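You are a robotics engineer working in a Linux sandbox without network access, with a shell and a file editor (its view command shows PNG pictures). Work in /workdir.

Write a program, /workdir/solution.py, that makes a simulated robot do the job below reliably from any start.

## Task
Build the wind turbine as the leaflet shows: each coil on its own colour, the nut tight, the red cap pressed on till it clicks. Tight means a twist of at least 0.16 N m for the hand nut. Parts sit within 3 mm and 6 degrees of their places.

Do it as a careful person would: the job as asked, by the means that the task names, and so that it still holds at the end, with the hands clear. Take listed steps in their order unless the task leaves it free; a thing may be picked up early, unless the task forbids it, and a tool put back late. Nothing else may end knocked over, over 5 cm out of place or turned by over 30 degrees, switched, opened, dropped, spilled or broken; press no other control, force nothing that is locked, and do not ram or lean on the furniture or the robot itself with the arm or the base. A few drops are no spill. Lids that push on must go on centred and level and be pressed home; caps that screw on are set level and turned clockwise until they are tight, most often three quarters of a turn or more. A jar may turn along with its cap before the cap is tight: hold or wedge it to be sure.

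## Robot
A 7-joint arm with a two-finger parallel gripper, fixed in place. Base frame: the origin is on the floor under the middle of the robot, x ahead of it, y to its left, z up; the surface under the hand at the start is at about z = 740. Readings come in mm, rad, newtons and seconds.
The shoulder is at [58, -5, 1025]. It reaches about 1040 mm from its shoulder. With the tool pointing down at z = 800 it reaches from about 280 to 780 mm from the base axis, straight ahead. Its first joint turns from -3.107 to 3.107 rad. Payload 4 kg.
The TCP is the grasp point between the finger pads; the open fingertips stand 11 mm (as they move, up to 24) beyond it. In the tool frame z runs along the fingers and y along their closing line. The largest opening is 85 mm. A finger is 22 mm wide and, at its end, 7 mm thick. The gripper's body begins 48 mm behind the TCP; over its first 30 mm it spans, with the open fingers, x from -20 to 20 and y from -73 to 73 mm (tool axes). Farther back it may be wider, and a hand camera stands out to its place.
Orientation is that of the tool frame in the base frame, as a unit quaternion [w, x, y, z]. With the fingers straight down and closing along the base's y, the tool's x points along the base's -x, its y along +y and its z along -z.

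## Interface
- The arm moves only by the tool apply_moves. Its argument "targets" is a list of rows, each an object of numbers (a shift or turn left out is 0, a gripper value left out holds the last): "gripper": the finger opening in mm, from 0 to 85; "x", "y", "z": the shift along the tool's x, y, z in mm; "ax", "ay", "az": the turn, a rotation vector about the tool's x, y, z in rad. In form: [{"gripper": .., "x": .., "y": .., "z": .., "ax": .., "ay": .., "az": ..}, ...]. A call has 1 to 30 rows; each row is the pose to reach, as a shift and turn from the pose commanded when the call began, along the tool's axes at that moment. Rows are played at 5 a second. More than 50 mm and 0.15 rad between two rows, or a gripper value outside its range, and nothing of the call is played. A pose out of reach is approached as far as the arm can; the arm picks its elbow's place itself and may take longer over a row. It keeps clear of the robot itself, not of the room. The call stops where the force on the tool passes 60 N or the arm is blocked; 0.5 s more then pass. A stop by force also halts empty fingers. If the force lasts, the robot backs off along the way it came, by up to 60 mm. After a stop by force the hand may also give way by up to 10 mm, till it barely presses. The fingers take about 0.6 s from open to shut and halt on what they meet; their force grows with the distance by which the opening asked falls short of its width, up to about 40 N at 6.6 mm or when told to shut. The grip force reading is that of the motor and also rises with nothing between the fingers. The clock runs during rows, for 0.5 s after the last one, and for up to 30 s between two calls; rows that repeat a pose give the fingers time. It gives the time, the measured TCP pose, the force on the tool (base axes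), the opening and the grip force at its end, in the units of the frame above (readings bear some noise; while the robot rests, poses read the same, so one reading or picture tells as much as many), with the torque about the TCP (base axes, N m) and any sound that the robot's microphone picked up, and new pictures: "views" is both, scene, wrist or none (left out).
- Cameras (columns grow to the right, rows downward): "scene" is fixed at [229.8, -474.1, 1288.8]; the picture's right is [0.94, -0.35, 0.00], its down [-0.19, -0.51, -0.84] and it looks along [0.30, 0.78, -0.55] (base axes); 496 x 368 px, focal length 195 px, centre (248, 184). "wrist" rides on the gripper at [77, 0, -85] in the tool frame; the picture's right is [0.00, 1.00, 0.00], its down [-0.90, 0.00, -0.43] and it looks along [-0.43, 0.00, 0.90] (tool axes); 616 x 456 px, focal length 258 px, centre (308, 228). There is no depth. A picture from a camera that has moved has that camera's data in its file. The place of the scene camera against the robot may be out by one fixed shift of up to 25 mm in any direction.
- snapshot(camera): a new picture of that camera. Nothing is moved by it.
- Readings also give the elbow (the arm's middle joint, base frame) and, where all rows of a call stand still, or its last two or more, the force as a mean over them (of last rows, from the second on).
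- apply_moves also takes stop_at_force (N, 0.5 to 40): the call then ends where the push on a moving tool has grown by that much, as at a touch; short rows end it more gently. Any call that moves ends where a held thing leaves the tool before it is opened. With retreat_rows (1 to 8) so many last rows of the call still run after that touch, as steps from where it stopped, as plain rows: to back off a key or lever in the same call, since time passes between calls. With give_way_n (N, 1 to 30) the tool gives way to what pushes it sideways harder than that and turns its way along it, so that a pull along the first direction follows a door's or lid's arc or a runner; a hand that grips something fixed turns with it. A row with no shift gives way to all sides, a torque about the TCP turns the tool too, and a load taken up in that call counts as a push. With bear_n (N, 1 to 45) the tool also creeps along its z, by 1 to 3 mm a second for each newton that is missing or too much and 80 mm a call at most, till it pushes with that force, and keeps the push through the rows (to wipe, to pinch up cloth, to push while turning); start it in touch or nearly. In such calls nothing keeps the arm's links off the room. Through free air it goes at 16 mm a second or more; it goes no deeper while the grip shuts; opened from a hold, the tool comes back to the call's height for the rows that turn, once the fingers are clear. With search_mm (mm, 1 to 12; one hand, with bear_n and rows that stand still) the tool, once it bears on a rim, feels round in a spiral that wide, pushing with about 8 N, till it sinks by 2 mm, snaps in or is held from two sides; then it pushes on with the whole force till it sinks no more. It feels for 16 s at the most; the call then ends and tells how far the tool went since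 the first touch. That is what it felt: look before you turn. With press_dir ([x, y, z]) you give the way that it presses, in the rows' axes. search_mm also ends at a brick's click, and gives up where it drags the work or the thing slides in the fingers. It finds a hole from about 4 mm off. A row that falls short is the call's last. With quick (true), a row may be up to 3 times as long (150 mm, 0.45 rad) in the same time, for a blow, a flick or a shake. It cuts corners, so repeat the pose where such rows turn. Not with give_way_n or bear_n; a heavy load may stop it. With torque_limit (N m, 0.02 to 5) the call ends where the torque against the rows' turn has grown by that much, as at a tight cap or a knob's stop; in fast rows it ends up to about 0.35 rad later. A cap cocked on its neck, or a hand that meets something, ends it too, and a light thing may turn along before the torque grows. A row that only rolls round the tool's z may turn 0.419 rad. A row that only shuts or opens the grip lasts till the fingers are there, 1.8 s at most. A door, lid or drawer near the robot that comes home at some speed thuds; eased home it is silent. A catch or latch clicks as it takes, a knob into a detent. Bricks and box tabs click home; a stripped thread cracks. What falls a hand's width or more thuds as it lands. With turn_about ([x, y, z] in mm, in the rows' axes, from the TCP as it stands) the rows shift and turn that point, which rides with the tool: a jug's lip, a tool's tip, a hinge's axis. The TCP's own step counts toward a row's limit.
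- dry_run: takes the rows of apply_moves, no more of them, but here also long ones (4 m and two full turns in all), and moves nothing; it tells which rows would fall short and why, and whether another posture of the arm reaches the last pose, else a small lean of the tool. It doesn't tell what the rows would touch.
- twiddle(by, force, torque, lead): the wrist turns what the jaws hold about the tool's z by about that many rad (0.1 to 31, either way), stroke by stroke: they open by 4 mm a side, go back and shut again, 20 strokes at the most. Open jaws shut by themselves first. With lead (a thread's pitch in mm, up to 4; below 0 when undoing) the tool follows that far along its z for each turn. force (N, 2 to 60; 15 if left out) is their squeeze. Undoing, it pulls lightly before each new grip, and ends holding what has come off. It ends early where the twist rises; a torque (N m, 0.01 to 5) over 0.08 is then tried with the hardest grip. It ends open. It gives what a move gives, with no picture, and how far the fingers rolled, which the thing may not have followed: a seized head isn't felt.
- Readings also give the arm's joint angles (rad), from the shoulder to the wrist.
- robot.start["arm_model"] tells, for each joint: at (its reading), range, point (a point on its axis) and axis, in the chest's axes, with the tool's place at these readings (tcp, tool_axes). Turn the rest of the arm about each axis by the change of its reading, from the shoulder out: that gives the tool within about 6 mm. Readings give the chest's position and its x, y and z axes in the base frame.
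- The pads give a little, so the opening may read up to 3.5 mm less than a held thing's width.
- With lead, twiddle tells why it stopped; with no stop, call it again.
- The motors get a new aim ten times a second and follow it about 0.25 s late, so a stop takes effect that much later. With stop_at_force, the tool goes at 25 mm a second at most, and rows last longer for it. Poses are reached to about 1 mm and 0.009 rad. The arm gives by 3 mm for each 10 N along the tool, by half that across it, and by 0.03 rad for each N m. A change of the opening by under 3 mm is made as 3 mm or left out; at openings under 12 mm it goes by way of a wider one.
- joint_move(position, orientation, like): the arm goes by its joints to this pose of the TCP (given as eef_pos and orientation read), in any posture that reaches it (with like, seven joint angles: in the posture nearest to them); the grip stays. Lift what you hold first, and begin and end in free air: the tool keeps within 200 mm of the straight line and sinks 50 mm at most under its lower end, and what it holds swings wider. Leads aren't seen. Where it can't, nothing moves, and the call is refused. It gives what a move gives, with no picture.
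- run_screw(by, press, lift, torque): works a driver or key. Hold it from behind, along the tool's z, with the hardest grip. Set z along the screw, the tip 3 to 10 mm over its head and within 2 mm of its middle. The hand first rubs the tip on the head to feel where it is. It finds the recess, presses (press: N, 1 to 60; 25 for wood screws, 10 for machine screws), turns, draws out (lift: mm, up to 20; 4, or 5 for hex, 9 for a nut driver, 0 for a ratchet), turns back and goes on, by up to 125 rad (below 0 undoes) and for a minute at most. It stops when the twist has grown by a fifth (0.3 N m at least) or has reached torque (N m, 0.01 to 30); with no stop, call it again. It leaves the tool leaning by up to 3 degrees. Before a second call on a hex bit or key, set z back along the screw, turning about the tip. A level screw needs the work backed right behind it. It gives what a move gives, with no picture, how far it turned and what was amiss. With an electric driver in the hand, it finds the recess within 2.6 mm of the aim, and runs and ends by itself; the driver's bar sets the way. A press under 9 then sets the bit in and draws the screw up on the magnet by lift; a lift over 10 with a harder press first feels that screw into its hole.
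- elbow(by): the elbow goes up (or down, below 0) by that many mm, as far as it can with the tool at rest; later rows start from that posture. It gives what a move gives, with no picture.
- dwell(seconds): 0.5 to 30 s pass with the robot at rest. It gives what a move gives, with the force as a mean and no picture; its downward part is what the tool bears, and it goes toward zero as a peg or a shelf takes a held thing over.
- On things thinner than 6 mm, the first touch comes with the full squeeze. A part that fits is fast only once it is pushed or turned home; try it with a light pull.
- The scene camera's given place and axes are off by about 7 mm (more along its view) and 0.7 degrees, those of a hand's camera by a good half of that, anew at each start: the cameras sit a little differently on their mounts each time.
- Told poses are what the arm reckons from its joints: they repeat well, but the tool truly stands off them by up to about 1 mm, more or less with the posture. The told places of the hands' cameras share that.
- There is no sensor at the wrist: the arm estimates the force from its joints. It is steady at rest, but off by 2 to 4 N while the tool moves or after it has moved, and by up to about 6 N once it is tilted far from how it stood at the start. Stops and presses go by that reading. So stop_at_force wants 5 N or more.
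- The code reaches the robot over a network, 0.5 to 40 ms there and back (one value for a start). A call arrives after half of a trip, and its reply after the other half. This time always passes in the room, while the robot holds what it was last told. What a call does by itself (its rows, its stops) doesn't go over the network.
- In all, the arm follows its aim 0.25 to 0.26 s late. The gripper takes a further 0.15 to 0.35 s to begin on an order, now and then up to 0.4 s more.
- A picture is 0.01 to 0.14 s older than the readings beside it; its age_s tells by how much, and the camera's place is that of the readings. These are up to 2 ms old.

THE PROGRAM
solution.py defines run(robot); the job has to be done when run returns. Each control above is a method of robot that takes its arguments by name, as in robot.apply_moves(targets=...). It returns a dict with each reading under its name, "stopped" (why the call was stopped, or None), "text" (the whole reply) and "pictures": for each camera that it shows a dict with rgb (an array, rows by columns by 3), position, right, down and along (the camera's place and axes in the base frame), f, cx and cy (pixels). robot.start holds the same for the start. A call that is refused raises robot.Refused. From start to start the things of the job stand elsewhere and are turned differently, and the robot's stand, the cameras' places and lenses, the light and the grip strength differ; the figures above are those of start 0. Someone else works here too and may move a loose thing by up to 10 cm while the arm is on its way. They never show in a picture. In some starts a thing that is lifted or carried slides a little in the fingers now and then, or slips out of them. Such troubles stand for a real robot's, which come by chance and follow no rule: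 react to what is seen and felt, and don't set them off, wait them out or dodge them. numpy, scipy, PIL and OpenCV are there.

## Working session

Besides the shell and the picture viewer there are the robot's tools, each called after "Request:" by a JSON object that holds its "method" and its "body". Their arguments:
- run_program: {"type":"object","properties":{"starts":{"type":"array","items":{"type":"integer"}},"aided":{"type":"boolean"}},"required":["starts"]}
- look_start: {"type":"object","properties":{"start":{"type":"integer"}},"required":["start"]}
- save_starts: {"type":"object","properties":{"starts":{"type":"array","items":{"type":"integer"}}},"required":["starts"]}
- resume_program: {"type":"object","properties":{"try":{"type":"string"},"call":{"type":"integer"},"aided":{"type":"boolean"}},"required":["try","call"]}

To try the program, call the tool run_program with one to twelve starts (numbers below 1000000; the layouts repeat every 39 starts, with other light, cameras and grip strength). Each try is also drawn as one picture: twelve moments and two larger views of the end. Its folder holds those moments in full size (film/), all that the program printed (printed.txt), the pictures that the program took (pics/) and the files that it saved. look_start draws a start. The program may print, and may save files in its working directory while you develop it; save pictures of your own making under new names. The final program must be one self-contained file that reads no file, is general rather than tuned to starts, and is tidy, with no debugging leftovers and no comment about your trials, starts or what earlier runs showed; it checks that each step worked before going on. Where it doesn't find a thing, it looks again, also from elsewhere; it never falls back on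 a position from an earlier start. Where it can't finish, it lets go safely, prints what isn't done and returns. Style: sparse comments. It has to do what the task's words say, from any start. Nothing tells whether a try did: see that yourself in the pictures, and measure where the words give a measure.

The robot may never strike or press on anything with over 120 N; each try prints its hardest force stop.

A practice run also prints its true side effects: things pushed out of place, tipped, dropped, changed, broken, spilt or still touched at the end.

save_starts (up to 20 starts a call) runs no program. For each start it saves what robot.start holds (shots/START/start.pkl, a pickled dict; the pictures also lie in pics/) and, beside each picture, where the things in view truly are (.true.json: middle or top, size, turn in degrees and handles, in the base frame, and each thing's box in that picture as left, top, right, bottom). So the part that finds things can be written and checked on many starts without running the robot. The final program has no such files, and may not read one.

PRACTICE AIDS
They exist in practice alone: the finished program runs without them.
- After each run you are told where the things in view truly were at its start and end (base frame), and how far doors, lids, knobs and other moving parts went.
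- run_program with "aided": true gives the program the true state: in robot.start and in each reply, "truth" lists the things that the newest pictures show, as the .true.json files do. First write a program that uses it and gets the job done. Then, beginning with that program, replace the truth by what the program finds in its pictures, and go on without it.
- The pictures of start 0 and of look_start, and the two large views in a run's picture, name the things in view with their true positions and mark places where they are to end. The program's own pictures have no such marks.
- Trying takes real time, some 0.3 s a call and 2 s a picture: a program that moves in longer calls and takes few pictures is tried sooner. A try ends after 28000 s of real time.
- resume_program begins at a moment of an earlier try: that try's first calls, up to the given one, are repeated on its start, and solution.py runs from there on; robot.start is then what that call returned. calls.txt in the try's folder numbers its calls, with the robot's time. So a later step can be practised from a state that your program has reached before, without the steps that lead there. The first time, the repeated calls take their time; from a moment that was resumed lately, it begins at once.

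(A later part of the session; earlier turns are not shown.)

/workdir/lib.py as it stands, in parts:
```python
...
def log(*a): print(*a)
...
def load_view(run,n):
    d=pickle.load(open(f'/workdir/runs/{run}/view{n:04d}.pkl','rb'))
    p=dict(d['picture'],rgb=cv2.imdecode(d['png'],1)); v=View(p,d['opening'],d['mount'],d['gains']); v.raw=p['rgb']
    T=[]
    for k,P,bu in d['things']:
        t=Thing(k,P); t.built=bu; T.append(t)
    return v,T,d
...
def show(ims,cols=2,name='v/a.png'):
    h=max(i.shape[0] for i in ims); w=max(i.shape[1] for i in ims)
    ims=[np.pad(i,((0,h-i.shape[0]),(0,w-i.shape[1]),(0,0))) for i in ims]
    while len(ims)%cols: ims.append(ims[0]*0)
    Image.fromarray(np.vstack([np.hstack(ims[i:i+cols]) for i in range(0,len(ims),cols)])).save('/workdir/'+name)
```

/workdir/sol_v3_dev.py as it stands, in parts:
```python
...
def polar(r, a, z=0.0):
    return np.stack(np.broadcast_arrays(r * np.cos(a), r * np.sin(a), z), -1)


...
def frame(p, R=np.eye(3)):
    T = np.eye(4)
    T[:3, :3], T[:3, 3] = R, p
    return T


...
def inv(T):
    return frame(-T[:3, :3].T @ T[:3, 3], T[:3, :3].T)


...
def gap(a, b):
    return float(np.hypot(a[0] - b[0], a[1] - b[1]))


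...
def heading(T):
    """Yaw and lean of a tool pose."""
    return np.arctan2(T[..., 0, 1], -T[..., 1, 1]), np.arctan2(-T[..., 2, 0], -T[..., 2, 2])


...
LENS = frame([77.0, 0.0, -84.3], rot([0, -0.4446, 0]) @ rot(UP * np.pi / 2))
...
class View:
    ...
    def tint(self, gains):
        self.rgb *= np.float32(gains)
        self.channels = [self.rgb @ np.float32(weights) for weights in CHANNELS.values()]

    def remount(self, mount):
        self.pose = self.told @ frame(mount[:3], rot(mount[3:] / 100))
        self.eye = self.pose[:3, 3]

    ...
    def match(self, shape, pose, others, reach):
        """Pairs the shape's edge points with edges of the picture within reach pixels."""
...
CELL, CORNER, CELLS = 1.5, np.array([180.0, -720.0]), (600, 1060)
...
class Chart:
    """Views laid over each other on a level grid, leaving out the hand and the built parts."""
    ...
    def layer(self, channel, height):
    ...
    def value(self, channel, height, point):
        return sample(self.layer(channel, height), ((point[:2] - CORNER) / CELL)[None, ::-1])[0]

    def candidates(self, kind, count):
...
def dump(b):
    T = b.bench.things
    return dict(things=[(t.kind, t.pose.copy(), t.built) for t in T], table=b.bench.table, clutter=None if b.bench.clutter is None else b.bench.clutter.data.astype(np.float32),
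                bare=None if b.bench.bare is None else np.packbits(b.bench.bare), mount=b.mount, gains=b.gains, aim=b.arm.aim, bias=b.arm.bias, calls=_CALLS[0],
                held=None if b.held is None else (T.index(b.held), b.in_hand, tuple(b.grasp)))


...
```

```bash
cd /workdir && cat src/f_scout.py src/g_build.py
```

```text
# ---------------------------------------------------------------- getting about and looking

TABLE = 740.0
# Rounds of pictures over the table: the hand's x values, y values, height, yaw and lean.
OVERVIEWS = (((366, 586), (-300, -50, 200, 450), 300, 0, -25),
             ((400, 620), (-380, -150, 80, 310, 520), 300, 0, -20),
             ((430, 540, 660), (-330, -110, 110, 330, 500), 300, 0, -22))


class Scout:
    """Keeps the bench's picture of the table true."""

    def __init__(self, robot):
        self.arm, self.bench = Arm(robot), Bench(TABLE)
        self.mount, self.gains = np.zeros(6), np.ones(3)
        self.held = self.in_hand = None
        self.calibrated, self.stale, self.doubted, self.rounds = False, True, [], 0

    def travel(self, goal, opening=None):
        spheres = hand_spheres(round(max(opening or 0, self.arm.opening)))
        if self.held:
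            hull = self.held.shape.spheres()
            spheres = np.vstack([spheres, np.c_[carry(self.in_hand, hull[:, :3]), hull[:, 3]]])
        self.arm.mind_elbow(lowest(self.arm.aim[None], spheres)[0] > self.bench.table + SHAFT_TOP + 20)
        poses = self.bench.route(self.arm.aim, goal, spheres, self.bench.besides(self.held))
        log("travel", len(poses), "rows to", to_state(goal) / [1, DEG, 1, DEG, DEG])  #dbg
        if not self.arm.play(poses, opening):
            raise Trouble(self.arm.reply["stopped"] or "the arm fell short on its way")

    def picture(self):
        picture = self.arm.picture()
        view = View(picture, self.arm.opening, self.mount, self.gains)
        self.arm.adopt(view.tool)
        if self.held:
            self.held.pose = view.tool @ self.in_hand
        keep(self, view, picture)  #dbg
        return view

    def look(self):
        """Takes a picture, and notes if something in it is no longer where it was."""
        view, bench = self.picture(), self.bench
        for thing in bench.loose() + [bench.plate()]:
            if thing is self.held or gap(thing.at, view.eye) > 300 or any(gap(thing.at, p) < 5 for p in self.doubted):
                continue
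            match = view.match(thing.shape, thing.pose, bench.besides(thing), 3)
            if match.visible >= 25 and match.weight.sum() < 0.25 * match.visible:
                log("DOUBT", thing.kind, thing.at, match.visible, match.weight.sum())  #dbg
                self.doubted.append(thing.at)
                self.stale = True
        return view

    def overview(self):
        columns, rows, height, yaw, lean = OVERVIEWS[self.rounds % len(OVERVIEWS)]
        self.rounds += 1
        views = []
        for k, x in enumerate(columns):
            for y in rows[::-1] if k % 2 else rows:
                tool = frame([x, y, self.bench.table + height], attitude(yaw * DEG, lean * DEG))
                if self.bench.clearance(tool[None], hand_spheres(85), self.bench.things)[0] > 12:
                    self.travel(tool, 85)
                    views.append(self.picture())
        return views

    def viewpoint(self, points, yaw, lean):
        """A free pose with the given attitude that shows the points from near by."""
        centre, ticks = points.mean(0), np.arange(-200, 201, 25)
        places = np.array([(x, y, z) for x in ticks for y in ticks for z in (105, 135, 170)]) + centre
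        tools = np.tile(frame(centre, attitude(yaw + azimuth(centre), lean)), (len(places), 1, 1))
        tools[:, :3, 3] = places
        lenses = tools @ LENS
        local = (points - lenses[:, None, :3, 3]) @ lenses[:, :3, :3]
        u, v = np.moveaxis(local[..., :2] / local[..., 2:].clip(1), -1, 0)
        score = ((abs(u) < 1.05) & (v > -0.8) & (v < 0.15)).mean(1) - np.linalg.norm(local, axis=-1).mean(1) / 400
        best = tools[np.argsort(-score)[:150]]
        free = self.bench.clearance(best, hand_spheres(85), self.bench.things) > 22
        free &= lowest(best, hand_spheres(85)) > self.bench.table + CRUISE
        free &= posture(best[:, :3, 3], best[:, :3, :3])[1] > 0.12
        return best[free][0] if free.any() else None

    def close_views(self, points, attitudes):
        views = []
        for yaw, lean in attitudes:
            tool = self.viewpoint(points, yaw * DEG, lean * DEG)
            if tool is not None:
                self.travel(tool, 85)
                views.append(self.picture())
        return views

    def unfold(self):
        arm = self.arm
        arm.rise(TABLE + 340 - arm.aim[2, 3])
        arm.line(frame(SHOULDER + polar(370, azimuth(arm.aim[:3, 3]), 85), arm.aim[:3, :3]))
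        arm.elbow_up(frame([400, -200, TABLE + 360], attitude(0, 0)))

    def learn_camera(self, views):
        """Finds the base, and from its coloured seats how the camera sits and how high the table is."""
        bench = self.bench
        gains = white_balance(views, TABLE)
        self.gains = self.gains * gains
        for view in views:
            view.tint(gains)
        chart = Chart(views, TABLE)
        bench.things = chart.find({"base": 1}, [], least=0.2)
        if not bench.things:
            raise Trouble("the base was not found")
        base = bench.things[0]
        base.built = True
        near = chart.best_views(base.at, 5)
        self.adjust(views, near, 0.0)
        chart = Chart(views, TABLE)
        bench.things += chart.find({k: 1 for k in KIT if k.endswith("disc")}, bench.things)
        bench.set_clutter(*chart.clutter(bench.things))
        if chart.stub_behind(base):
            base.pose = base.pose @ flat([0, 0, 0], np.pi)
        near += self.close_views(carry(base.pose, polar(75, np.arange(12) * 30 * DEG, BASE_TOP)),
                                 ((0, -25), (90, 0), (140, 30), (150, 0), (-90, 0), (-140, 30)))
        self.adjust(views + near, near, 1.0)
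        bench.table, self.calibrated = base.at[2], True

    def adjust(self, views, near, height_freedom):
        base = self.bench.things[0]
        mount, base.pose, error = calibrate(near, base.pose, self.mount, height_freedom)
        log("calibrated", mount, base.at, yaw_of(base.pose) / DEG, error, len(near))  #dbg
        if error > 0.8:
            raise Trouble("the pictures of the base do not agree")
        self.mount = mount
        for view in views:
            view.remount(mount)

    def survey(self):
        """Looks over the whole table and lists the loose parts afresh."""
        bench, views = self.bench, self.overview()
        if self.calibrated:
            self.find_stack(views)
        else:
            self.learn_camera(views)
        stack = bench.stack()
        chart = Chart(views, bench.table, stack[1:])
        bench.things = stack + chart.find(bench.missing(stack), stack)
        bench.set_clutter(*chart.clutter(bench.things))
        self.stale = False
        log("SURVEY missing", {k: n for k, n in bench.missing(bench.things).items() if n})  #dbg
        for t in bench.loose():  #dbg
            log("   found", t.kind, t.at, round(yaw_of(t.pose) / DEG, 1), round(getattr(t, "merit", 0), 2))  #dbg
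        return views

    def find_stack(self, views):
        plate = self.bench.plate()
        near = Chart(views, plate.at[2]).best_views(plate.at)
        for span, step in ((0, 1), (8, 1.5), (110, 2.5)):
            if self.track(near, span, step):
                return
        raise Trouble("the base was not found again")

    def track(self, views, span=0, step=1.0):
        """Updates where the stack stands, from its top plate; false if the views show that it is not there."""
        plate = self.bench.plate()
        others, guess = self.bench.besides(plate), plate.pose
        if span:
            guess = search(views, plate.shape, guess, others if span < 20 else (), span, 10 * DEG, step)
        fit = refine(views, plate.shape, guess, others if span < 20 else (), (2, 2, 1, 0, 0, 0.05))
        log("   track", plate.kind, pose_error(fit.pose, plate.pose), round(fit.quality, 2), fit.count)  #dbg
        if fit.quality > 0.45 and fit.count >= 25:
            self.bench.move_stack(fit.pose @ inv(plate.pose))
        return fit.quality > 0.45 or fit.count < 12 and not span

    def watch_stack(self):
        """Looks at the stack from where the hand is, since the arm's small errors change with its posture."""
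        view = self.look()
        if not (self.track([view]) or self.track([view], 8)):
            raise Trouble("the base has been moved")
        return view

    def sight(self, part, views, span):
        """Updates where a loose part stands."""
        if self.stale:
            raise Trouble("something has been moved")
        others = self.bench.besides(part)
        guess = search(views, part.shape, part.pose, others, span, 4 * DEG if part.shape.period else 0)
        fit = refine(views, part.shape, guess, others, reaches=(2, 1.5))
        log("   sight", part.kind, pose_error(fit.pose, part.pose), round(fit.quality, 2), fit.count)  #dbg
        if fit.quality < 0.45:
            raise Trouble(f"the {part.kind} is not where it was")
        part.pose = fit.pose

    def seated(self, seat, views, part=None):
        """Whether the pictures show a part in its seat."""
        fit = refine(views, SHAPES[seat.kind], seat.pose, self.bench.besides(part), (2, 2, 1, 0, 0, 0.05))
        log("   placed", seat.kind, pose_error(fit.pose, seat.pose), round(fit.quality, 2), fit.count)  #dbg
        return fit.quality > 0.35 and np.linalg.norm(fit.pose[:3, 3] - seat.pose[:3, 3]) < 2.8
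# ---------------------------------------------------------------- building

PITCH, SWING, TIGHT = 1.25, 155 * DEG, 0.25
# How far over its seat a part may come to rest before it is screwed or pressed home.
STANDOFF = {"nut": 11.0, "cap": 5.0}
# Tries at a seat: a small turn, and whether to feel round for the hole.
TRIES = ((0, False), (0, True), (0, True), (2, True), (-2, True))


class Builder(Scout):
    def __init__(self, robot):
        super().__init__(robot)
        self.grasp, self.faults = None, []

    def holding(self):
        return -3.5 < self.arm.opening - self.grasp.width < 2.5

    def pick(self, plan):
        arm, (part, grasp, tool, _) = self.arm, plan
        part.pose = tool @ inv(grasp.hold)
        self.travel(raised(tool, CRUISE), grasp.opening)
        views = [self.look()]
        self.sight(part, views, 6)
        arm.line(raised(part.pose @ grasp.hold, 30), rest=1, step=15)
        self.sight(part, views + [self.look()], 1)
        if not arm.line(part.pose @ grasp.hold, 4, stop_at_force=8):
            arm.rise(CRUISE)
            raise Trouble(f"the fingers met something beside the {part.kind}")
        self.grasp = grasp
        arm.grip(grasp.width - 8)
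        log("   grip", arm.opening, arm.reply["grip_force"], arm.force)  #dbg
        if not self.holding():
            arm.grip(grasp.opening)
            arm.rise(CRUISE)
            raise Trouble(f"the {part.kind} is not between the fingers")
        self.held, self.in_hand = part, inv(grasp.hold)
        view = self.picture()
        fit = refine([view], part.shape, part.pose, self.bench.besides(part), (1, 1, 0.5, 0, 0, 0.05))
        log("   taken", pose_error(inv(view.tool) @ fit.pose, self.in_hand), round(fit.quality, 2), fit.count)  #dbg
        if fit.quality > 0.45:
            self.in_hand = inv(view.tool) @ fit.pose
        if not arm.rise(CRUISE, step=18):
            raise Trouble(f"the {part.kind} did not come up")

    def check_hold(self, view):
        """Makes sure that the part is still held, and measures it anew if it has slid."""
        part = self.held
        if not self.holding():
            raise Trouble(f"the {part.kind} slipped out")
        # One view of a small part cannot tell a tilt or a shift from a slide, and it is the slide that its weight favours.
        axes, small = rot(UP * heading(view.tool)[0]), part.shape.radius < 20
        freedom = (0, 0.3, 1.5, 0, 0, 0) if small else (1.5, 0.5, 1.5, 0.01, 0.04, 0.02)
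        guess = search([view], part.shape, part.pose, (), (12, 0 if small else 4), 0 if small else 12 * DEG,
                       axes=axes[:, [2, 0, 1]])
        kept, slid = (refine([view], part.shape, pose, (), freedom, axes=axes) for pose in (part.pose, guess))
        fit = slid if slid.quality > kept.quality + 0.15 else kept
        change = inv(part.pose) @ fit.pose
        moved = max(np.linalg.norm(change[:3, 3]), 30 * np.linalg.norm(rotvec(change[:3, :3])))
        log("   hold", pose_error(inv(view.tool) @ fit.pose, self.in_hand), round(kept.quality, 2), round(slid.quality, 2), fit.count, self.arm.opening, "SLID" * int(moved > 1 and fit.quality > 0.5))  #dbg
        if moved > 1 and fit.quality > 0.5:
            part.pose, self.in_hand = fit.pose, inv(view.tool) @ fit.pose

    def goal(self, seat):
        return seat.pose @ inv(self.in_hand)

    def standoff(self, seat):
        """How far the held part's foot is over its seat."""
        pose = self.arm.pose @ self.in_hand
        return pose[2, 3] - seat.pose[2, 3] + 25 * max(tilt_of(pose) - DEG, 0)

    def line_up(self, seat):
        """Measures the part in the hand, and the stack below it."""
        self.check_hold(self.watch_stack() if seat.parent else self.look())
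        if seat.parent and tilt_of(self.grasp.hold @ self.in_hand) > 6 * DEG:
            raise Trouble(f"the {seat.kind} has tilted in the fingers")

    def insert(self, seat):
        """Lowers the held part into a seat, trying again where it meets a rim."""
        arm, entry, limit = self.arm, self.bench.entry_height(seat), STANDOFF.get(seat.kind, 1.6)
        height = entry - 6
        for turn, feel in TRIES:
            self.line_up(seat)
            checkpoint(self, "over the seat of " + seat.kind)  #dbg
            goal = seat.pose @ flat([0, 0, 0], turn * DEG) @ inv(self.in_hand)
            goal = shifted(goal, INJECT(seat, turn, feel))  #dbg
            arm.line(raised(goal, height))
            arm.line(raised(goal, -0.5), 2.5 if height < 50 else 4, stop_at_force=8)
            if feel and self.standoff(seat) > limit:
                arm.bear(8, search_mm=3.5)
                arm.line(raised(arm.aim, -self.standoff(seat) - 0.5), 3, stop_at_force=8)
            log("   down", round(self.standoff(seat), 2), arm.force, pose_error(arm.pose, goal))  #dbg
            self.check_hold(self.picture())
            if self.standoff(seat) < limit:
                return
            height = min(self.standoff(seat) + 6, entry - 6)
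            arm.rise(height + 6 - self.standoff(seat), step=5)
        raise Trouble(f"the {seat.kind} did not go down")

    def place(self, seat):
        arm, part, entry = self.arm, self.held, self.bench.entry_height(seat)
        self.travel(raised(self.goal(seat), entry))
        try:
            self.insert(seat)
        except Trouble:
            arm.rise(max(entry - self.standoff(seat), 0), step=5, stop_at_force=25)
            raise
        if seat.parent and part.kind == "nut":
            self.screw(self.standoff(seat))
        if seat.parent and part.kind == "cap":
            self.press()
        arm.grip(self.grasp.width + 8)
        part.pose, self.held = seat.pose, None
        arm.line(backed(arm.aim) if seat.on_shaft else raised(arm.aim, 50), 15)
        if not self.seated(seat, [self.look()], part):
            self.bench.things.remove(part)
            raise Trouble(f"the {part.kind} is not in its place")
        if seat.parent:
            self.bench.add_to_stack(part)

    def screw(self, left):
        """Runs the nut down in long strokes, then tightens it."""
        arm, width = self.arm, self.grasp.width
        for _ in range(14):
            by = to_state(arm.aim)[3] + SWING
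            angle, done = arm.roll(by, width - 8, PITCH * by / (2 * np.pi), torque_limit=TIGHT)
            left -= PITCH * angle / (2 * np.pi)
            log("   left", left)  #dbg
            if left < (-1.0 if done else 2.5):
                break
            if not done:
                left -= PITCH * arm.roll(-0.6, width - 8)[0] / (2 * np.pi)
            arm.roll(to_state(arm.aim)[3] - SWING, width + 9)
        checkpoint(self, "run down")  #dbg
        for _ in range(3):
            arm.settle(arm.robot.twiddle(by=4, lead=PITCH, torque=TIGHT, force=20))
            log(arm.reply["text"].split("chest axes")[1][55:].replace("\n", " | "), arm.reply["wrist_torque"])  #dbg
            if "rose to the torque" in (arm.reply["stopped"] or ""):
                return
        self.faults.append("the nut may not be tight")

    def press(self):
        """Presses the cap home, with the fingertips on its top if the grip alone does not do it."""
        arm = self.arm
        if "snap" not in arm.heard:
            arm.bear(18)
        if "snap" not in arm.heard:
            arm.grip(self.grasp.width + 8)
            arm.rise(32, step=10)
            arm.grip(0)
            arm.line(raised(arm.aim, -22), 2.5, stop_at_force=8)
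            arm.bear(45)
            if "snap" not in arm.heard:
                arm.rise(-54 * GIVE, step=2)
                arm.rise(54 * GIVE)
            arm.rise(8)
        if "snap" not in arm.heard:
            self.faults.append("the cap was not heard to click")

    def pull_base(self, tool, shift):
        """Draws the base nearer by its shaft, since the nut and the cap need the hand upright over it."""
        arm, bench = self.arm, self.bench
        log("PULL", shift)  #dbg
        before = bench.things[0].at
        self.travel(backed(tool), 30)
        if not self.track([self.look()], 3) or self.stale:
            raise Trouble("something has been moved")
        tool = shifted(tool, bench.things[0].at - before)
        if arm.line(tool, 5, stop_at_force=8):
            arm.grip(0)
            arm.line(shifted(tool, shift + UP), 4, stop_at_force=30)
            log("   pulled", arm.opening, arm.force, arm.reply["wrist_torque"])  #dbg
            bench.move_stack(frame((arm.pose - tool)[:3, 3] * [1, 1, 0]))
            arm.rise(-1)
            arm.grip(30)
        arm.line(backed(arm.aim), 15)
        if not self.track([self.picture()], 6):
            raise Trouble("the base is not where it was drawn to")

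    def advance(self, seats):
        plan, self.arm.heard = self.bench.next_plan(seats), ""
        if isinstance(plan, Pull):
            return self.pull_base(*plan)
        if plan.seat.parent and plan.part.kind.endswith("disc"):
            # The disc will hide the stack.
            self.travel(raised(plan.seat.pose @ plan.grasp.hold, self.bench.entry_height(plan.seat)), 85)
            self.watch_stack()
        self.pick(plan)
        self.place(plan.seat)

    def free_hand(self):
        """Sets a part that is still held down on the table."""
        if self.held and self.holding():
            seats, tools, costs = self.bench.rate_places(
                self.bench.free_seats(self.held), inv(self.in_hand), self.grasp, self.held)
            costs += 0.1 * rows_between(to_state(self.arm.aim), to_state(tools))
            if not np.isfinite(costs.min()):
                raise Trouble(f"there is no room to set the {self.held.kind} down")
            self.place(seats[costs.argmin()])
        elif self.held:
            self.bench.things.remove(self.held)
            self.held = None

    def take_stock(self):
        """Surveys the table, and looks in the open seats for parts that are not on it."""
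        bench, views = self.bench, self.survey()
        for seat in bench.open_seats():
            if bench.missing(bench.things)[seat.kind] and self.seated(seat, Chart(views, 0).best_views(seat.pose[:3, 3])):
                bench.add_to_stack(Thing(seat.kind, seat.pose))

    def build(self):
        """Works through the leaflet; gives up after several rounds in a row that add no part."""
        bench, setbacks, best = self.bench, 0, 0
        if resumed(self):  #dbg
            bench, self.unfold = self.bench, lambda: None  #dbg
        self.unfold()
        while setbacks < 14:
            try:
                self.free_hand()
                if self.stale:
                    self.take_stock()
                seats = bench.open_seats()
                if not seats:
                    return
                checkpoint(self, "before " + seats[0].kind)  #dbg
                if seats[0].kind == STOP_AT: return  #dbg
                self.advance(seats)
            except (Trouble, self.arm.robot.Refused) as trouble:
                log("TROUBLE", trouble)  #dbg
                self.stale, last = True, trouble
            setbacks, best = (0, len(bench.stack())) if len(bench.stack()) > best else (setbacks + 1, best)
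        self.faults.append(f"stopped, since {last}" if self.stale else "stopped without headway")

    def finish(self):
        """Lets go, and takes the hand clear of everything."""
        try:
            self.free_hand()
            self.travel(frame([380, 0, self.bench.table + 330], attitude(0, 0)))
        except (Trouble, self.arm.robot.Refused) as trouble:
            self.faults.append(f"the hand is not parked, since {trouble}")


def run(robot):
    builder = Builder(robot)
    builder.build()
    builder.finish()
    left = [f"{n} x {kind}" for kind, n in builder.bench.missing(builder.bench.stack()).items() if n]
    if left:
        builder.faults.append("not built in: " + ", ".join(left))
    print("Not done: " + "; ".join(builder.faults) if builder.faults else "The turbine is built.")
```

```bash
cd /workdir && cat src/z_debug.py lib.py lg.sh ev.sh t2.py; ls runs states | head -100; df -h . | tail -1; free -m
```

```text
# ---- development tail
import glob, os, pickle, time
from PIL import Image
np.set_printoptions(suppress=True, precision=2, linewidth=220)
_T0 = time.time()
_CALLS = [0, 0.0]
STOP_AT = None
INJECT = lambda seat, turn, feel: np.zeros(3)


def log(*a):
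    with open("log.txt", "a") as f:
        print(f"[{_CALLS[0]} {_CALLS[1]:.0f}s {time.time() - _T0:.0f}r]", *a, file=f)


def pose_error(a, b):
    return np.r_[a[:3, 3] - b[:3, 3], rotvec(a[:3, :3] @ b[:3, :3].T) / DEG].round(2).tolist()


class Spy:
    def __init__(self, robot):
        self._r, self.start, self.last = robot, robot.start, robot.start

    def __getattr__(self, name):
        f = getattr(self._r, name)
        if not callable(f) or isinstance(f, type):
            return f

        def call(**k):
            _CALLS[0] += 1
            r = self.last = f(**k)
            _CALLS[1] = r.get("clock", _CALLS[1])
            with open("replies.txt", "a") as o:
                print(_CALLS[0], name, {a: (len(b) if a == "targets" else b) for a, b in k.items()}, r["text"].replace("\n", " | "), file=o)
            return r
        return call


def dump(b):
    T = b.bench.things
    return dict(things=[(t.kind, t.pose.copy(), t.built) for t in T], table=b.bench.table, clutter=None if b.bench.clutter is None else b.bench.clutter.data.astype(np.float32),
                bare=None if b.bench.bare is None else np.packbits(b.bench.bare), mount=b.mount, gains=b.gains, aim=b.arm.aim, bias=b.arm.bias, calls=_CALLS[0],
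                held=None if b.held is None else (T.index(b.held), b.in_hand, tuple(b.grasp)))


def restore(b, d):
    b.bench = Bench(d["table"])
    for k, p, built in d["things"]:
        t = Thing(k, p); t.built = built; b.bench.things.append(t)
    b.bench.clutter = cKDTree(d["clutter"]); b.bench.bare = np.unpackbits(d["bare"]).reshape(CELLS) > 0
    b.mount, b.gains, b.calibrated, b.stale = d["mount"], d["gains"], True, False
    b.arm.aim, b.arm.bias = d["aim"], d["bias"]
    if d["held"]:
        b.held, b.in_hand, b.grasp = b.bench.things[d["held"][0]], d["held"][1], Grasp(*d["held"][2])


def _key(r):
    return "/workdir/states/%.1f_%.0f_%.0f_%.0f.pkl" % (r["clock"], *r["eef_pos"])


def checkpoint(b, what):
    log("CHECKPOINT", what)
    pickle.dump(dump(b), open(_key(b.arm.robot.last), "wb"))
    if not os.path.exists("first.pkl"):
        pickle.dump(dump(b), open("first.pkl", "wb"))


def keep(b, view, picture):
    d = dict(picture={k: v for k, v in picture.items() if k != "rgb"}, opening=view.opening, mount=b.mount, gains=b.gains,
             things=[(t.kind, t.pose.copy(), t.built) for t in b.bench.things], truth=b.arm.reply.get("truth"),
             held=None if b.held is None else (b.bench.things.index(b.held), b.in_hand),
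             png=cv2.imencode(".png", picture["rgb"])[1])
    pickle.dump(d, open("view%04d.pkl" % _CALLS[0], "wb"))


def resumed(b):
    r = b.arm.robot.start
    if r["clock"] < 1:
        return False
    files = glob.glob("/workdir/states/*.pkl")
    f = min(files, key=lambda f: np.abs(np.array(list(map(float, os.path.basename(f)[:-4].split("_")))) - [r["clock"], *r["eef_pos"]]).sum())
    d = pickle.load(open(f, "rb"))
    restore(b, d); _CALLS[0] = d["calls"]
    log("resumed from", f, r["clock"], r["eef_pos"])
    return True


_run = run


def run(robot):
    try:
        _run(Spy(robot))
    except BaseException:
        import traceback
        log(traceback.format_exc())
        raise
    finally:
        import resource
        log("rss MB", resource.getrusage(resource.RUSAGE_SELF).ru_maxrss // 1024, "cpu", round(time.process_time()))
import pickle,sys,time,os,glob
exec(''.join(open(f'/workdir/src/{n}.py').read()+'\n' for n in ('a_geom','b_parts','c_vision','c2_survey','d_arm','e_plan','f_scout','g_build','z_debug')))
def log(*a): print(*a)
class Dummy: pass
def load_state(f):
    b=Builder.__new__(Builder); b.arm=Dummy(); b.held=None; restore(b,pickle.load(open(f,'rb'))); return b
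def load_view(run,n):
    d=pickle.load(open(f'/workdir/runs/{run}/view{n:04d}.pkl','rb'))
    p=dict(d['picture'],rgb=cv2.imdecode(d['png'],1)); v=View(p,d['opening'],d['mount'],d['gains']); v.raw=p['rgb']
    T=[]
    for k,P,bu in d['things']:
        t=Thing(k,P); t.built=bu; T.append(t)
    return v,T,d
def overlay(v,things,others=None,box=None,k=2):
    im=cv2.resize(v.raw,None,fx=k,fy=k,interpolation=cv2.INTER_CUBIC)
    for t in things:
        pts,_,_,_=v.edges(t.shape,t.pose,[o for o in (others or things) if o is not t])
        for u in (v.project(carry(t.pose,pts))+.5)*k-.5: cv2.circle(im,tuple((u*16).astype(int).tolist()),12,(0,255,0),-1,cv2.LINE_AA,4)
    if box: im=im[box[1]*k:box[3]*k,box[0]*k:box[2]*k]
    return im
def show(ims,cols=2,name='v/a.png'):
    h=max(i.shape[0] for i in ims); w=max(i.shape[1] for i in ims)
    ims=[np.pad(i,((0,h-i.shape[0]),(0,w-i.shape[1]),(0,0))) for i in ims]
    while len(ims)%cols: ims.append(ims[0]*0)
    Image.fromarray(np.vstack([np.hstack(ims[i:i+cols]) for i in range(0,len(ims),cols)])).save('/workdir/'+name)
#!/bin/bash
R=${1:-$(ls -d /workdir/runs/* | tail -1)}; echo $R; grep -vE ' pic |^chest|  ->| elbow |CHECKPOINT over' $R/log.txt | cut -c1-170
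#!/bin/bash
for r in "$@"; do echo "== $r"; grep -E "TROUBLE|SHORT|DOUBT|SLID|HEARD|PULL|rss|SURVEY| bear |down " $r/log.txt | grep -vE "down -?[01]\.|rose to the torque" | sed -E 's/stopped in row/row/; s/the force on the tool changed.*/force/; s/; the commanded.*//; s/ [0-9]+s ([0-9]+r)\]/]/; s/\{.search_mm.: 3.5\}/S/' | cut -c1-100; done
# planning-only dry run over saved layouts
from lib import *
import builtins
import lib; lib.log=lambda *a: None
last=[]; RT=[]
def dry(bench,name):
    t0=time.process_time(); notes=[]; aim=frame([400,0,1040],attitude(0,0)); rows=0; worst=0
    def go(goal,opening,held=None,in_hand=None):
        nonlocal aim,rows
        sp=hand_spheres(round(opening))
        if held: h=held.shape.spheres(); sp=np.vstack([sp,np.c_[carry(in_hand,h[:,:3]),h[:,3]]])
        last[:]=[bench,aim,goal,sp,bench.besides(held)]
        t=time.process_time(); rows+=len(bench.route(aim,goal,sp,bench.besides(held))); aim=goal; RT.append(time.process_time()-t)
    for it in range(40):
        seats=bench.open_seats()
        if not seats: break
        kind=seats[0].kind; parts=bench.loose(kind); base=bench.things[0]
        try:
            plan=bench.next_plan(seats)
            if isinstance(plan,Pull):
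                p=plan; notes.append(f'pull{np.linalg.norm(p[1]):.0f}@{it}'); go(backed(p[0]),30); bench.move_stack(frame(p[1])); aim=shifted(aim,p[1]); continue
            if not plan.seat.parent: notes.append(f'{kind}: move {plan.part.kind} {round(gap(plan.part.at,SHOULDER))} lean {round(heading(plan.tool)[1]/DEG)}')
            part,g,tool,seat=plan
            go(raised(tool,CRUISE),g.opening); go(raised(seat.pose@g.hold,bench.entry_height(seat)),g.width,part,inv(g.hold))
            part.pose=seat.pose; aim=backed(seat.pose@g.hold) if seat.on_shaft else raised(seat.pose@g.hold,50)
            if seat.parent: bench.add_to_stack(part)
        except Trouble as e: notes.append(f'FAIL {kind} {e}'); pickle.dump((last[0].table,last[0].clutter.data,last[1:4],[(t.kind,t.pose,t.built) for t in last[4]]),open(f'v/fail_{name}.pkl','wb')); break
    try: go(frame([380,0,1070],attitude(0,0)),30)
    except Trouble as e: notes.append('park FAIL')
    print(name,len(bench.stack()),'rows',rows,'cpu',round(time.process_time()-t0),'route',round(sum(RT)),round(max(RT),1),notes,RT.clear() or '',flush=True)
for f in sys.argv[1:]:
    if f.endswith('first.pkl'): dry(load_state(f).bench,f.split('/')[1])
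    else:
        out,truth=pickle.load(open(f,'rb'))
        vs=[View(c,o,np.zeros(6),np.ones(3)) for c,o in out]; g=white_balance(vs,740)
        for v in vs: v.tint(g)
        ch=Chart(vs,740); base=ch.find({'base':1},[],0.2)[0]; base.built=True
        m,base.pose,e=calibrate(ch.best_views(base.at,5),base.pose,np.zeros(6),0)
        for v in vs: v.remount(m)
        ch=Chart(vs,740); B=Bench(740); B.things=[base]+ch.find(B.missing([base]),[base]); B.set_clutter(*ch.clutter(B.things))
        b=Dummy(); b.bench=B; b.mount=m; b.gains=g; b.arm=Dummy(); b.arm.aim=b.arm.bias=np.eye(4); b.held=None
        pickle.dump(dump(b),open(f.replace('survey','first'),'wb')); dry(B,f.split('/')[1])
runs:
002_start3
003_start0
004_start0
005_start0
006_start0
007_start0
008_start1
008_start13
008_start2
008_start4
008_start6
008_start8
009_start3
010_start3
011_start3
012_start3
013_start3
014_start3
015_start3
016_start0
016_start10
016_start11
016_start5
016_start7
016_start9
017_start12
017_start14
017_start5
017_start6
017_start8
017_start9
018_start1
018_start13
018_start15
018_start16
018_start17
018_start2
018_start4

states:
100.7_512_77_863.pkl
100.9_638_142_863.pkl
1005.6_588_-295_819.pkl
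101.8_515_126_864.pkl
101.8_611_-29_863.pkl
1018.4_688_49_1022.pkl
1024.1_586_88_1023.pkl
1028.7_715_175_938.pkl
1036.4_716_175_963.pkl
1037.2_669_174_989.pkl
1052.0_670_173_1031.pkl
1054.3_590_200_986.pkl
106.8_516_123_863.pkl
1061.0_658_178_1032.pkl
1069.7_591_200_1028.pkl
1069.9_670_175_1025.pkl
1071.4_627_204_1006.pkl
1080.6_625_28_788.pkl
1087.2_591_201_1023.pkl
1088.6_657_178_1025.pkl
1092.5_591_201_1020.pkl
1097.5_625_199_1020.pkl
1118.8_664_172_1022.pkl
1120.5_585_-300_1043.pkl
1128.1_664_172_1016.pkl
1143.2_670_174_1025.pkl
1143.6_690_50_986.pkl
1152.5_652_8_793.pkl
1158.9_690_50_1028.pkl
1175.9_690_50_1024.pkl
1187.8_585_-300_1041.pkl
119.9_647_153_811.pkl
1224.3_648_7_791.pkl
1262.5_618_-382_1029.pkl
127.2_647_153_836.pkl
129.5_649_104_810.pkl
129.7_681_78_860.pkl
1296.6_650_8_791.pkl
131.0_725_134_810.pkl
135.3_633_53_810.pkl
135.8_583_-0_807.pkl
137.0_648_104_835.pkl
138.3_725_134_835.pkl
142.6_633_53_835.pkl
142.8_650_103_809.pkl
143.2_584_150_806.pkl
143.4_534_198_807.pkl
143.5_584_0_833.pkl
145.2_600_100_809.pkl
145.3_696_-0_806.pkl
146.0_697_4_810.pkl
146.1_533_153_810.pkl
147.7_609_166_807.pkl
148.7_596_155_810.pkl
149.4_650_104_834.pkl
150.5_583_150_832.pkl
150.9_534_199_832.pkl
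151.1_636_35_808.pkl
151.5_600_100_835.pkl
/dev/vda        252G  3.7G   78G   5% /
               total        used        free      shared  buff/cache   available
Mem:            3984         357        3079          13         776        3627
Swap:              0           0           0
```

```bash
cd /workdir && for r in runs/016* runs/017* runs/018*; do n=$(grep -c "left the tool" $r/replies.txt); echo "$r $n slid=$(grep -c SLID $r/log.txt) calls=$(wc -l < $r/replies.txt)"; grep "left the tool" $r/replies.txt | sed -E 's/joint angles.*//' | cut -c1-260; done; cat runs/018_start4/printed.txt | head; ls runs/018_start4 | head -20
```

```text
runs/016_start0 0 slid=0 calls=211
runs/016_start10 0 slid=0 calls=210
runs/016_start11 0 slid=0 calls=211
runs/016_start5 1 slid=0 calls=125
122 apply_moves {'targets': 5} clock: 305.8 | eef_pos: [520.6, 320.8, 846.0] | orientation: [0.0, 1.0, -0.001, 0.0] | ft_force: [0.4, -0.4, 0.1] | wrist_torque: [0.1, 0.17, -0.03] | grip_width: 28.1 | grip_force: 0.8 | 
runs/016_start7 0 slid=0 calls=150
runs/016_start9 0 slid=0 calls=176
runs/017_start12 0 slid=1 calls=422
runs/017_start14 0 slid=1 calls=416
runs/017_start5 4 slid=7 calls=641
94 apply_moves {'targets': 5} clock: 234.4 | eef_pos: [439.9, 184.5, 833.9] | orientation: [-0.054, 0.928, -0.338, -0.145] | ft_force: [-0.2, -0.4, -1.5] | wrist_torque: [-0.02, 0.23, -0.27] | grip_width: 24.9 | grip_force: 0.0 | 
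153 apply_moves {'targets': 5} clock: 352.7 | eef_pos: [509.7, 471.3, 829.6] | orientation: [0.003, 1.0, 0.0, 0.001] | ft_force: [0.2, 0.4, -0.9] | wrist_torque: [-0.05, 0.27, 0.03] | grip_width: 24.9 | grip_force: 0.1 | 
227 apply_moves {'targets': 5} clock: 516.3 | eef_pos: [685.2, 414.4, 839.6] | orientation: [0.301, 0.075, 0.95, -0.022] | ft_force: [-1.6, 0.3, -1.5] | wrist_torque: [-0.01, -0.2, -0.25] | grip_width: 15.7 | grip_force: 0.0 | 
253 apply_moves {'targets': 5} clock: 589.5 | eef_pos: [687.0, 413.9, 846.1] | orientation: [0.301, 0.069, 0.951, -0.02] | ft_force: [-0.7, 0.2, -1.6] | wrist_torque: [0.14, -0.12, -0.21] | grip_width: 15.7 | grip_force: 0.2 | 
runs/017_start6 0 slid=3 calls=451
runs/017_start8 0 slid=5 calls=550
runs/017_start9 1 slid=0 calls=151
76 apply_moves {'targets': 10} clock: 195.7 | eef_pos: [637.5, 101.1, 854.1] | orientation: [0.0, 0.996, 0.085, -0.011] | ft_force: [0.1, -0.4, -0.9] | wrist_torque: [0.03, -0.04, 0.09] | grip_width: 28.4 | grip_force: 0.0 | 
runs/018_start1 0 slid=0 calls=447
runs/018_start13 0 slid=0 calls=422
runs/018_start15 1 slid=4 calls=501
133 apply_moves {'targets': 14} clock: 318.1 | eef_pos: [555.8, 270.2, 852.7] | orientation: [0.0, 0.841, 0.54, 0.0] | ft_force: [-0.7, -0.8, 0.9] | wrist_torque: [0.12, -0.11, -0.14] | grip_width: 27.5 | grip_force: 0.0 | 
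runs/018_start16 0 slid=3 calls=460
runs/018_start17 0 slid=0 calls=447
runs/018_start2 0 slid=2 calls=484
runs/018_start4 1 slid=1 calls=564
92 apply_moves {'targets': 5} clock: 214.9 | eef_pos: [571.8, -69.4, 838.2] | orientation: [0.003, -0.575, 0.818, 0.001] | ft_force: [-0.6, 1.2, -1.9] | wrist_torque: [-0.24, 0.18, -0.07] | grip_width: 24.9 | grip_force: 0.0 | 
The turbine is built.
calls.txt
film
film.png
first.pkl
log.txt
pics
printed.txt
replies.txt
solution.py
view0005.pkl
view0007.pkl
view0009.pkl
view0012.pkl
view0014.pkl
view0016.pkl
view0018.pkl
view0020.pkl
view0022.pkl
view0024.pkl
view0027.pkl
```

```bash
cd /workdir && ./ev.sh runs/018* | head -220
```

```text
== runs/018_start1
[36] SURVEY missing {}
[75] DOUBT blue coil [724.51 186.36 739.6 ] 55 0.0
[75] TROUBLE something has been moved
[95] SURVEY missing {}
[395] SHORT row 6: force
[395]    down 25.9 [-1.4 -0.4  0.3] [0.08, -0.4, 25.9, -0.0, -0.01, 0.19]
[400] SHORT row 12: force
[400]    down 8.95 [-1.  -3.9  0.2] [-0.35, -0.7, 8.95, -0.11, 0.08, -0.01]
[408] SHORT row 13: the torque grew by the amount asked
[415] SHORT row 14: the torque grew by the amount asked
[432] SHORT row 7: force
[432]    down 9.15 [-2.2 -1.  -1.4] [-0.03, 0.34, 9.15, -0.05, 0.02, 0.02]
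[437] SHORT row 6: force
[438] SHORT row 6: it sank and bears again, or is held from two sides
[438]    bear 8 S [ 588.82  199.79 1004.36] [ 3.5 -0.2 -1.2] 1.0]] | row 6: it sank and bears again,
[440]    down 2.23 [3.6 0.1 2.3] [-1.59, -0.59, 1.88, 0.75, -1.6, 0.04]
[442] HEARD snap
[442]    bear 18 {} [ 589.16  199.71 1000.87] [ 1.8 -0.6 15.9] .0001, 1.0]] | heard: snap
[447] rss MB 297 cpu 122
== runs/018_start13
[35] SURVEY missing {}
[72] DOUBT blue coil [408.28 404.79 739.82] 55 0.0
[72] TROUBLE something has been moved
[91] SURVEY missing {}
[378] SHORT row 5: force
[378]    down 26.71 [-0.9 -0.5  0.9] [0.38, 0.15, 26.71, 0.04, -0.06, -0.12]
[383] SHORT row 13: force
[383]    down 8.62 [ 1.7 -1.2  0.2] [-0.41, -1.53, 8.62, -0.13, -0.07, 0.04]
[399] SHORT row 6: the torque grew by the amount asked
[415]    down 2.52 [0.4 1.6 5.1] [-0.07, 0.15, 2.53, 0.1, -0.05, 0.14]
[417] HEARD snap
[417]    bear 18 {} [ 639.07  151.08 1003.56] [-3.   0.7 17.8] .0001, 1.0]] | heard: snap
[422] rss MB 298 cpu 128
== runs/018_start15
[36] SURVEY missing {}
[40] DOUBT yellow coil [386.93 284.42 739.54] 55 2.5643798828125
[40] TROUBLE something has been moved
[59] SURVEY missing {'nut': 1}
[133] HEARD thud
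[133] SHORT row 10: the held thing left the tool
[133] TROUBLE row 10: the held thing left the tool
[162] SURVEY missing {'nut': 1}
[259]    hold [1.27, -0.3, 1.25, -0.23, 0.03, -0.72] 0.74 0.77 54 6.1 SLID
[261]    down 3.27 [-1.3  0.   7.1] [1.0, 0.71, 3.08, -0.44, -0.05, 0.07]
[267]    bear 8 S [626.26 251.61 850.  ] [ 0.8 -1.7  5.8] .0001, 1.0]]
[270]    hold [-0.76, 0.38, 0.59, -0.31, -1.15, -0.33] 0.69 0.64 60 6.1 SLID
[284]    hold [0.99, -0.36, 1.09, -0.23, -0.32, -0.92] 0.81 0.78 54 6.1 SLID
[292]    bear 8 S [529.93 210.4  848.53] [-3.7 -1.7  8.3] .0001, 1.0]]
[298] TROUBLE the scoop is not in its place
[316] SURVEY missing {'scoop': 1}
[451] SHORT row 11: force
[451]    down 8.73 [-4.3 -3.   3.4] [-0.57, -1.2, 8.73, 0.11, 0.05, -0.07]
[455] SHORT row 4: the torque grew by the amount asked
[470] SHORT row 7: the torque grew by the amount asked
[484]    hold [-0.01, 0.04, -2.6, 0.0, 0.0, 0.0] 0.89 0.89 34 21.8 SLID
[486] SHORT row 6: force
[486]    down 9.83 [-1.  -2.   0.4] [-0.06, 0.12, 9.84, -0.26, 0.08, -0.09]
[491] SHORT row 6: force
[492]    bear 8 S [ 590.47  201.16 1001.66] [-2.3 -2.8  8.9] 1.0]]
[494]    down 2.48 [-3.2 -2.9 10.4] [-0.25, 0.02, 2.5, 0.45, -0.36, 0.07]
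[496] HEARD snap
[496]    bear 18 {} [ 590.03  201.09 1000.57] [-4.  -1.7 17.2] .0001, 1.0]] | heard: snap
[501] rss MB 336 cpu 169
== runs/018_start16
[34] SURVEY missing {'nut': 1}
[165] SHORT row 23: force
[165]    down 6.2 [-0.3 -1.1 -4.1] [0.32, 0.34, 6.19, 0.05, 0.06, -0.05]
[166]    hold [3.63, -0.02, 4.72, 0.12, 0.31, 0.38] 0.1 0.89 188 26.0 SLID
[214]    hold [0.75, -0.14, 1.14, -0.11, -0.4, -0.23] 0.91 0.86 57 6.0 SLID
[216]    down 2.1 [-0.5  0.3  4.2] [-0.4, 0.36, 2.08, -0.2, -0.28, 0.16]
[222]    bear 8 S [479.71 162.16 849.38] [-7.5 -2.4  9.8] .0001, 1.0]]
[225]    hold [-1.79, 0.01, -0.11, -0.07, -1.84, 0.55] 0.91 0.91 60 6.0 SLID
[228] TROUBLE the scoop is not in its place
[247] SURVEY missing {'nut': 1, 'scoop': 1}
[368] TROUBLE no nut was found
[397] SURVEY missing {}
[410] SHORT row 12: force
[410]    down 9.7 [1.2 1.2 0.7] [-0.47, 0.39, 9.7, -0.18, -0.27, 0.02]
[416] SHORT row 9: the torque grew by the amount asked
[429] SHORT row 11: the torque grew by the amount asked
[445]    down 2.68 [-0.4  0.1  5.3] [-0.39, -0.39, 2.68, 0.12, -0.06, -0.05]
[447]    bear 18 {} [ 540.05  150.99 1005.31] [-2.8  0.4 17.7] .0001, 1.0]]
[452] SHORT row 7: force
[453] HEARD snap
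[453]    bear 45 {} [ 540.05  151.39 1021.61] [-7.7  1.2 45. ] 002, 1.0]] | heard: snap
[460] rss MB 321 cpu 140
== runs/018_start17
[36] SURVEY missing {}
[74] DOUBT blue coil [512.24 207.55 740.06] 55 0.0
[74] TROUBLE something has been moved
[93] SURVEY missing {}
[392] SHORT row 13: force
[392]    down 8.51 [ 1.7 -0.1  1.7] [1.0, 0.02, 8.51, -0.01, -0.14, 0.02]
[396] SHORT row 7: the torque grew by the amount asked
[399] SHORT row 12: the torque grew by the amount asked
[406] SHORT row 11: the torque grew by the amount asked
[411] SHORT row 5: the torque grew by the amount asked
[416] SHORT row 13: the torque grew by the amount asked
[433]    down 2.71 [0.1 0.7 6.1] [0.69, -0.22, 2.71, 0.04, -0.12, 0.18]
[435]    bear 18 {} [ 640.27    2.24 1005.34] [-3.1  0.9 17.4] 1.0]]
[440] SHORT row 7: force
[441] HEARD snap
[441]    bear 45 {} [ 639.87    2.14 1022.14] [-7.   0.1 41.9] 1.0]] | heard: snap
[447] rss MB 297 cpu 132
== runs/018_start2
[34] TROUBLE the pictures of the base do not agree
[67] SURVEY missing {}
[198]    hold [3.21, 0.03, 3.33, 0.01, -0.03, 0.17] 0.09 0.82 182 25.9 SLID
[370]    down 2.65 [1.6 0.6 4.9] [0.14, -0.4, 2.59, -0.39, -0.24, -0.26]
[371]    hold [1.52, -0.0, 2.14, 0.0, -0.0, -0.0] 0.18 0.7 56 28.8 SLID
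[421] SHORT row 13: force
[421]    down 8.69 [-2.3 -1.   0.1] [-0.45, -1.52, 8.69, -0.04, 0.27, 0.04]
[437] SHORT row 6: the torque grew by the amount asked
[470]    down 2.23 [0.3 0.3 4.9] [-0.97, 0.51, 2.23, 0.27, -0.15, 0.08]
[472]    bear 18 {} [ 586.46   87.1  1005.09] [-2.2  0.7 17.3] .0001, 1.0]]
[477] SHORT row 4: force
[478] HEARD snap
[478]    bear 45 {} [ 586.46   87.   1022.19] [-10.1  -1.4  43.4] .0002, 1.0]] | heard: snap
[484] rss MB 456 cpu 131
== runs/018_start4
[35] SURVEY missing {}
[92] SHORT row 5: the held thing left the tool
[92] TROUBLE the blue coil did not come up
[111] SURVEY missing {'nut': 1}
[324] TROUBLE the scoop is not between the fingers
[353] SURVEY missing {}
[361] TROUBLE the scoop is not between the fingers
[379] SURVEY missing {}
[387] TROUBLE the scoop is not between the fingers
[407] SURVEY missing {}
[435]    hold [0.0, 0.1, 5.18, -0.01, -0.15, -0.05] 0.73 0.95 59 5.9 SLID
[505] SHORT row 13: force
[505]    down 8.79 [ 1.2 -0.6  0.9] [-0.61, 0.55, 8.79, 0.07, -0.18, -0.24]
[507] SHORT row 6: the torque grew by the amount asked
[510] SHORT row 7: the torque grew by the amount asked
[513] SHORT row 4: the torque grew by the amount asked
[518] SHORT row 6: the torque grew by the amount asked
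[529] SHORT row 6: the torque grew by the amount asked
[534] SHORT row 9: the torque grew by the amount asked
[552]    bear 18 {} [ 689.02   49.96 1003.77] [-0.4 -2.4 18.2] .0001, 1.0]]
[557] SHORT row 5: force
[558] HEARD snap
[558]    bear 45 {} [ 689.22   49.96 1021.67] [-5.3 -1.2 40.2] .0001, 1.0]] | heard: snap
[564] rss MB 340 cpu 177
```

```bash
cd /workdir && cat > t5.py <<'E'
# collects the survey picture sets of earlier runs
from lib import *
import re
sets=[]
for r in sorted(glob.glob('runs/01[6-9]*')+glob.glob('runs/0[2-9]*')):
    run=r.split('/')[1]
    ns=sorted(int(f[-8:-4]) for f in glob.glob(r+'/view*.pkl'))
    if not os.path.exists(r+'/log.txt'): continue
    for line in open(r+'/log.txt'):
        m=re.match(r'\[(\d+) .*SURVEY',line)
        if not m: continue
        c=int(m[1]); S=[]
        for n in [n for n in ns if c-40<n<=c][::-1]:
            d=pickle.load(open(f'{r}/view{n:04d}.pkl','rb'))
            p=d['picture']; T=frame(p['position'],np.c_[p['right'],p['down'],p['along']])@inv(LENS)
            if abs(T[2,3]-1040)<4 and abs(heading(T)[0])<0.05 and heading(T)[1]<-0.3: S.append(n)
            elif S: break
        nxt=[n for n in ns if n>c]
        if S and nxt: sets.append((run,S[::-1],nxt[0]))
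pickle.dump(sets,open('v/sets.pkl','wb'))
for s in sets: print(s[0],len(s[1]),s[1][0],s[2])
E
python3 t5.py | column -c 200; python3 - <<'E'
import pickle
d=pickle.load(open('/workdir/runs/018_start4/view0012.pkl','rb'))
for t in d['truth']: print(t)
E
```

```text
{'name': 'turbine base', 'centre': [697.0, 50.0, 864.0], 'size': [170.0, 184.0, 247.0], 'yaw': -90.0, 'tilt': 0, 'foot_top_z': [740.0, 987.0]}
{'name': 'red coil', 'centre': [599.0, 252.0, 748.0], 'size': [36.0, 36.0, 16.0], 'yaw': -1.0, 'tilt': 0, 'foot_top_z': [740.0, 756.0]}
{'name': 'yellow coil', 'centre': [517.0, 82.0, 748.0], 'size': [36.0, 36.0, 16.0], 'yaw': -154.0, 'tilt': 0, 'foot_top_z': [740.0, 756.0]}
{'name': 'blue coil', 'centre': [572.0, -69.0, 748.0], 'size': [36.0, 36.0, 16.0], 'yaw': -177.0, 'tilt': 0, 'foot_top_z': [740.0, 756.0]}
{'name': 'red coil', 'centre': [462.0, 351.0, 748.0], 'size': [36.0, 36.0, 16.0], 'yaw': 9.0, 'tilt': 0, 'foot_top_z': [740.0, 756.0]}
{'name': 'yellow coil', 'centre': [484.0, 201.0, 748.0], 'size': [36.0, 36.0, 16.0], 'yaw': 10.0, 'tilt': 0, 'foot_top_z': [740.0, 756.0]}
{'name': 'blue coil', 'centre': [538.0, 312.0, 748.0], 'size': [36.0, 36.0, 16.0], 'yaw': -116.0, 'tilt': 0, 'foot_top_z': [740.0, 756.0]}
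{'name': 'ball bearing', 'centre': [553.0, 198.0, 746.0], 'size': [30.0, 30.0, 12.0], 'yaw': -48.0, 'tilt': 0, 'foot_top_z': [740.0, 752.0]}
{'name': 'magnet disc', 'centre': [742.0, 259.0, 753.0], 'size': [169.0, 169.0, 26.0], 'yaw': -73.0, 'tilt': 0, 'foot_top_z': [740.0, 766.0]}
{'name': 'wind scoop', 'centre': [471.0, -79.0, 775.0], 'size': [67.0, 36.0, 70.0], 'yaw': 109.0, 'tilt': 0, 'foot_top_z': [740.0, 810.0]}
{'name': 'wind scoop', 'centre': [843.0, -390.0, 775.0], 'size': [67.0, 36.0, 70.0], 'yaw': 135.0, 'tilt': 0, 'foot_top_z': [740.0, 810.0]}
{'name': 'wind scoop', 'centre': [465.0, -211.0, 775.0], 'size': [67.0, 36.0, 70.0], 'yaw': -136.0, 'tilt': 0, 'foot_top_z': [740.0, 810.0]}
{'name': 'wind scoop', 'centre': [560.0, -245.0, 775.0], 'size': [67.0, 36.0, 70.0], 'yaw': 174.0, 'tilt': 0, 'foot_top_z': [740.0, 810.0]}
{'name': 'wind scoop', 'centre': [472.0, -346.0, 775.0], 'size': [67.0, 36.0, 70.0], 'yaw': 128.0, 'tilt': 0, 'foot_top_z': [740.0, 810.0]}
{'name': 'wind scoop', 'centre': [681.0, -408.0, 775.0], 'size': [67.0, 36.0, 70.0], 'yaw': 9.0, 'tilt': 0, 'foot_top_z': [740.0, 810.0]}
{'name': 'pegged disc', 'centre': [732.0, -158.0, 751.0], 'size': [169.0, 169.0, 23.0], 'yaw': 7.0, 'tilt': 0, 'foot_top_z': [740.0, 763.0]}bash: column: command not found
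Exception ignored on flushing sys.stdout:
BrokenPipeError: [Errno 32] Broken pipe
```

```bash
cd /workdir && python3 t5.py | tr '\n' ';'; cat > t6.py <<'E'
from lib import *
sets=pickle.load(open('v/sets.pkl','rb'))
ims=[]
for run,S,nxt in sets:
    if not run.startswith('018'): continue
    _,T,d=load_view(run,nxt)
    vs=[load_view(run,n) for n in S]
    tr=[t for v in vs for t in (v[2]['truth'] or []) if t['name']=='hand nut']
    if not tr: continue
    V=[]
    for v,_,dd in vs:
        v.tint(d['gains']/dd['gains']); v.remount(d['mount']); V.append(v)
    ch=Chart(V,740); c=np.array(tr[-1]['centre'])
    i,j=((c[:2]-CORNER)/CELL).astype(int)
    L=ch.layer('light',13)[i-20:i+20,j-20:j+20]
    cand=ch.candidates('nut',12); k=[n for n,(p,s) in enumerate(cand) if gap(p[:3,3],c)<6]
    prof=[np.mean([ch.value('light',13,c+polar(r,a)) for a in np.arange(16)*np.pi/8]) for r in (1,2.5,4,6,8,10,12,14,16,18,20,23)]
    print(run,S[0],k,[round(cand[n][1],2) for n in k],np.round(prof))
    ims.append(cv2.resize(np.clip(np.nan_to_num(L),0,255).astype(np.uint8),None,fx=4,fy=4)[...,None].repeat(3,2))
show(ims,7)
E
python3 t6.py
```

```text
017_start12 8 5 36;017_start14 8 5 38;017_start5 8 5 39;017_start5 1 175 187;017_start5 8 229 247;017_start5 5 235 276;017_start5 8 533 551;017_start6 8 5 37;017_start8 8 5 37;017_start8 8 509 526;017_start9 8 5 36;018_start1 8 5 39;018_start1 9 77 97;018_start13 8 5 38;018_start13 9 74 93;018_start15 8 5 38;018_start15 9 42 61;018_start15 14 135 164;018_start15 8 301 318;018_start16 8 5 38;018_start16 9 230 249;018_start16 14 370 399;018_start17 8 5 39;018_start17 9 76 95;018_start2 9 36 70;018_start4 8 5 38;018_start4 9 94 113;018_start4 14 326 355;018_start4 8 363 381;018_start4 9 389 409;Traceback (most recent call last):
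  File "/workdir/t6.py", line 20, in <module>
    show(ims,7)
    ~~~~^^^^^^^
  File "/workdir/lib.py", line 22, in show
    h=max(i.shape[0] for i in ims); w=max(i.shape[1] for i in ims)
ValueError: max() iterable argument is empty
```

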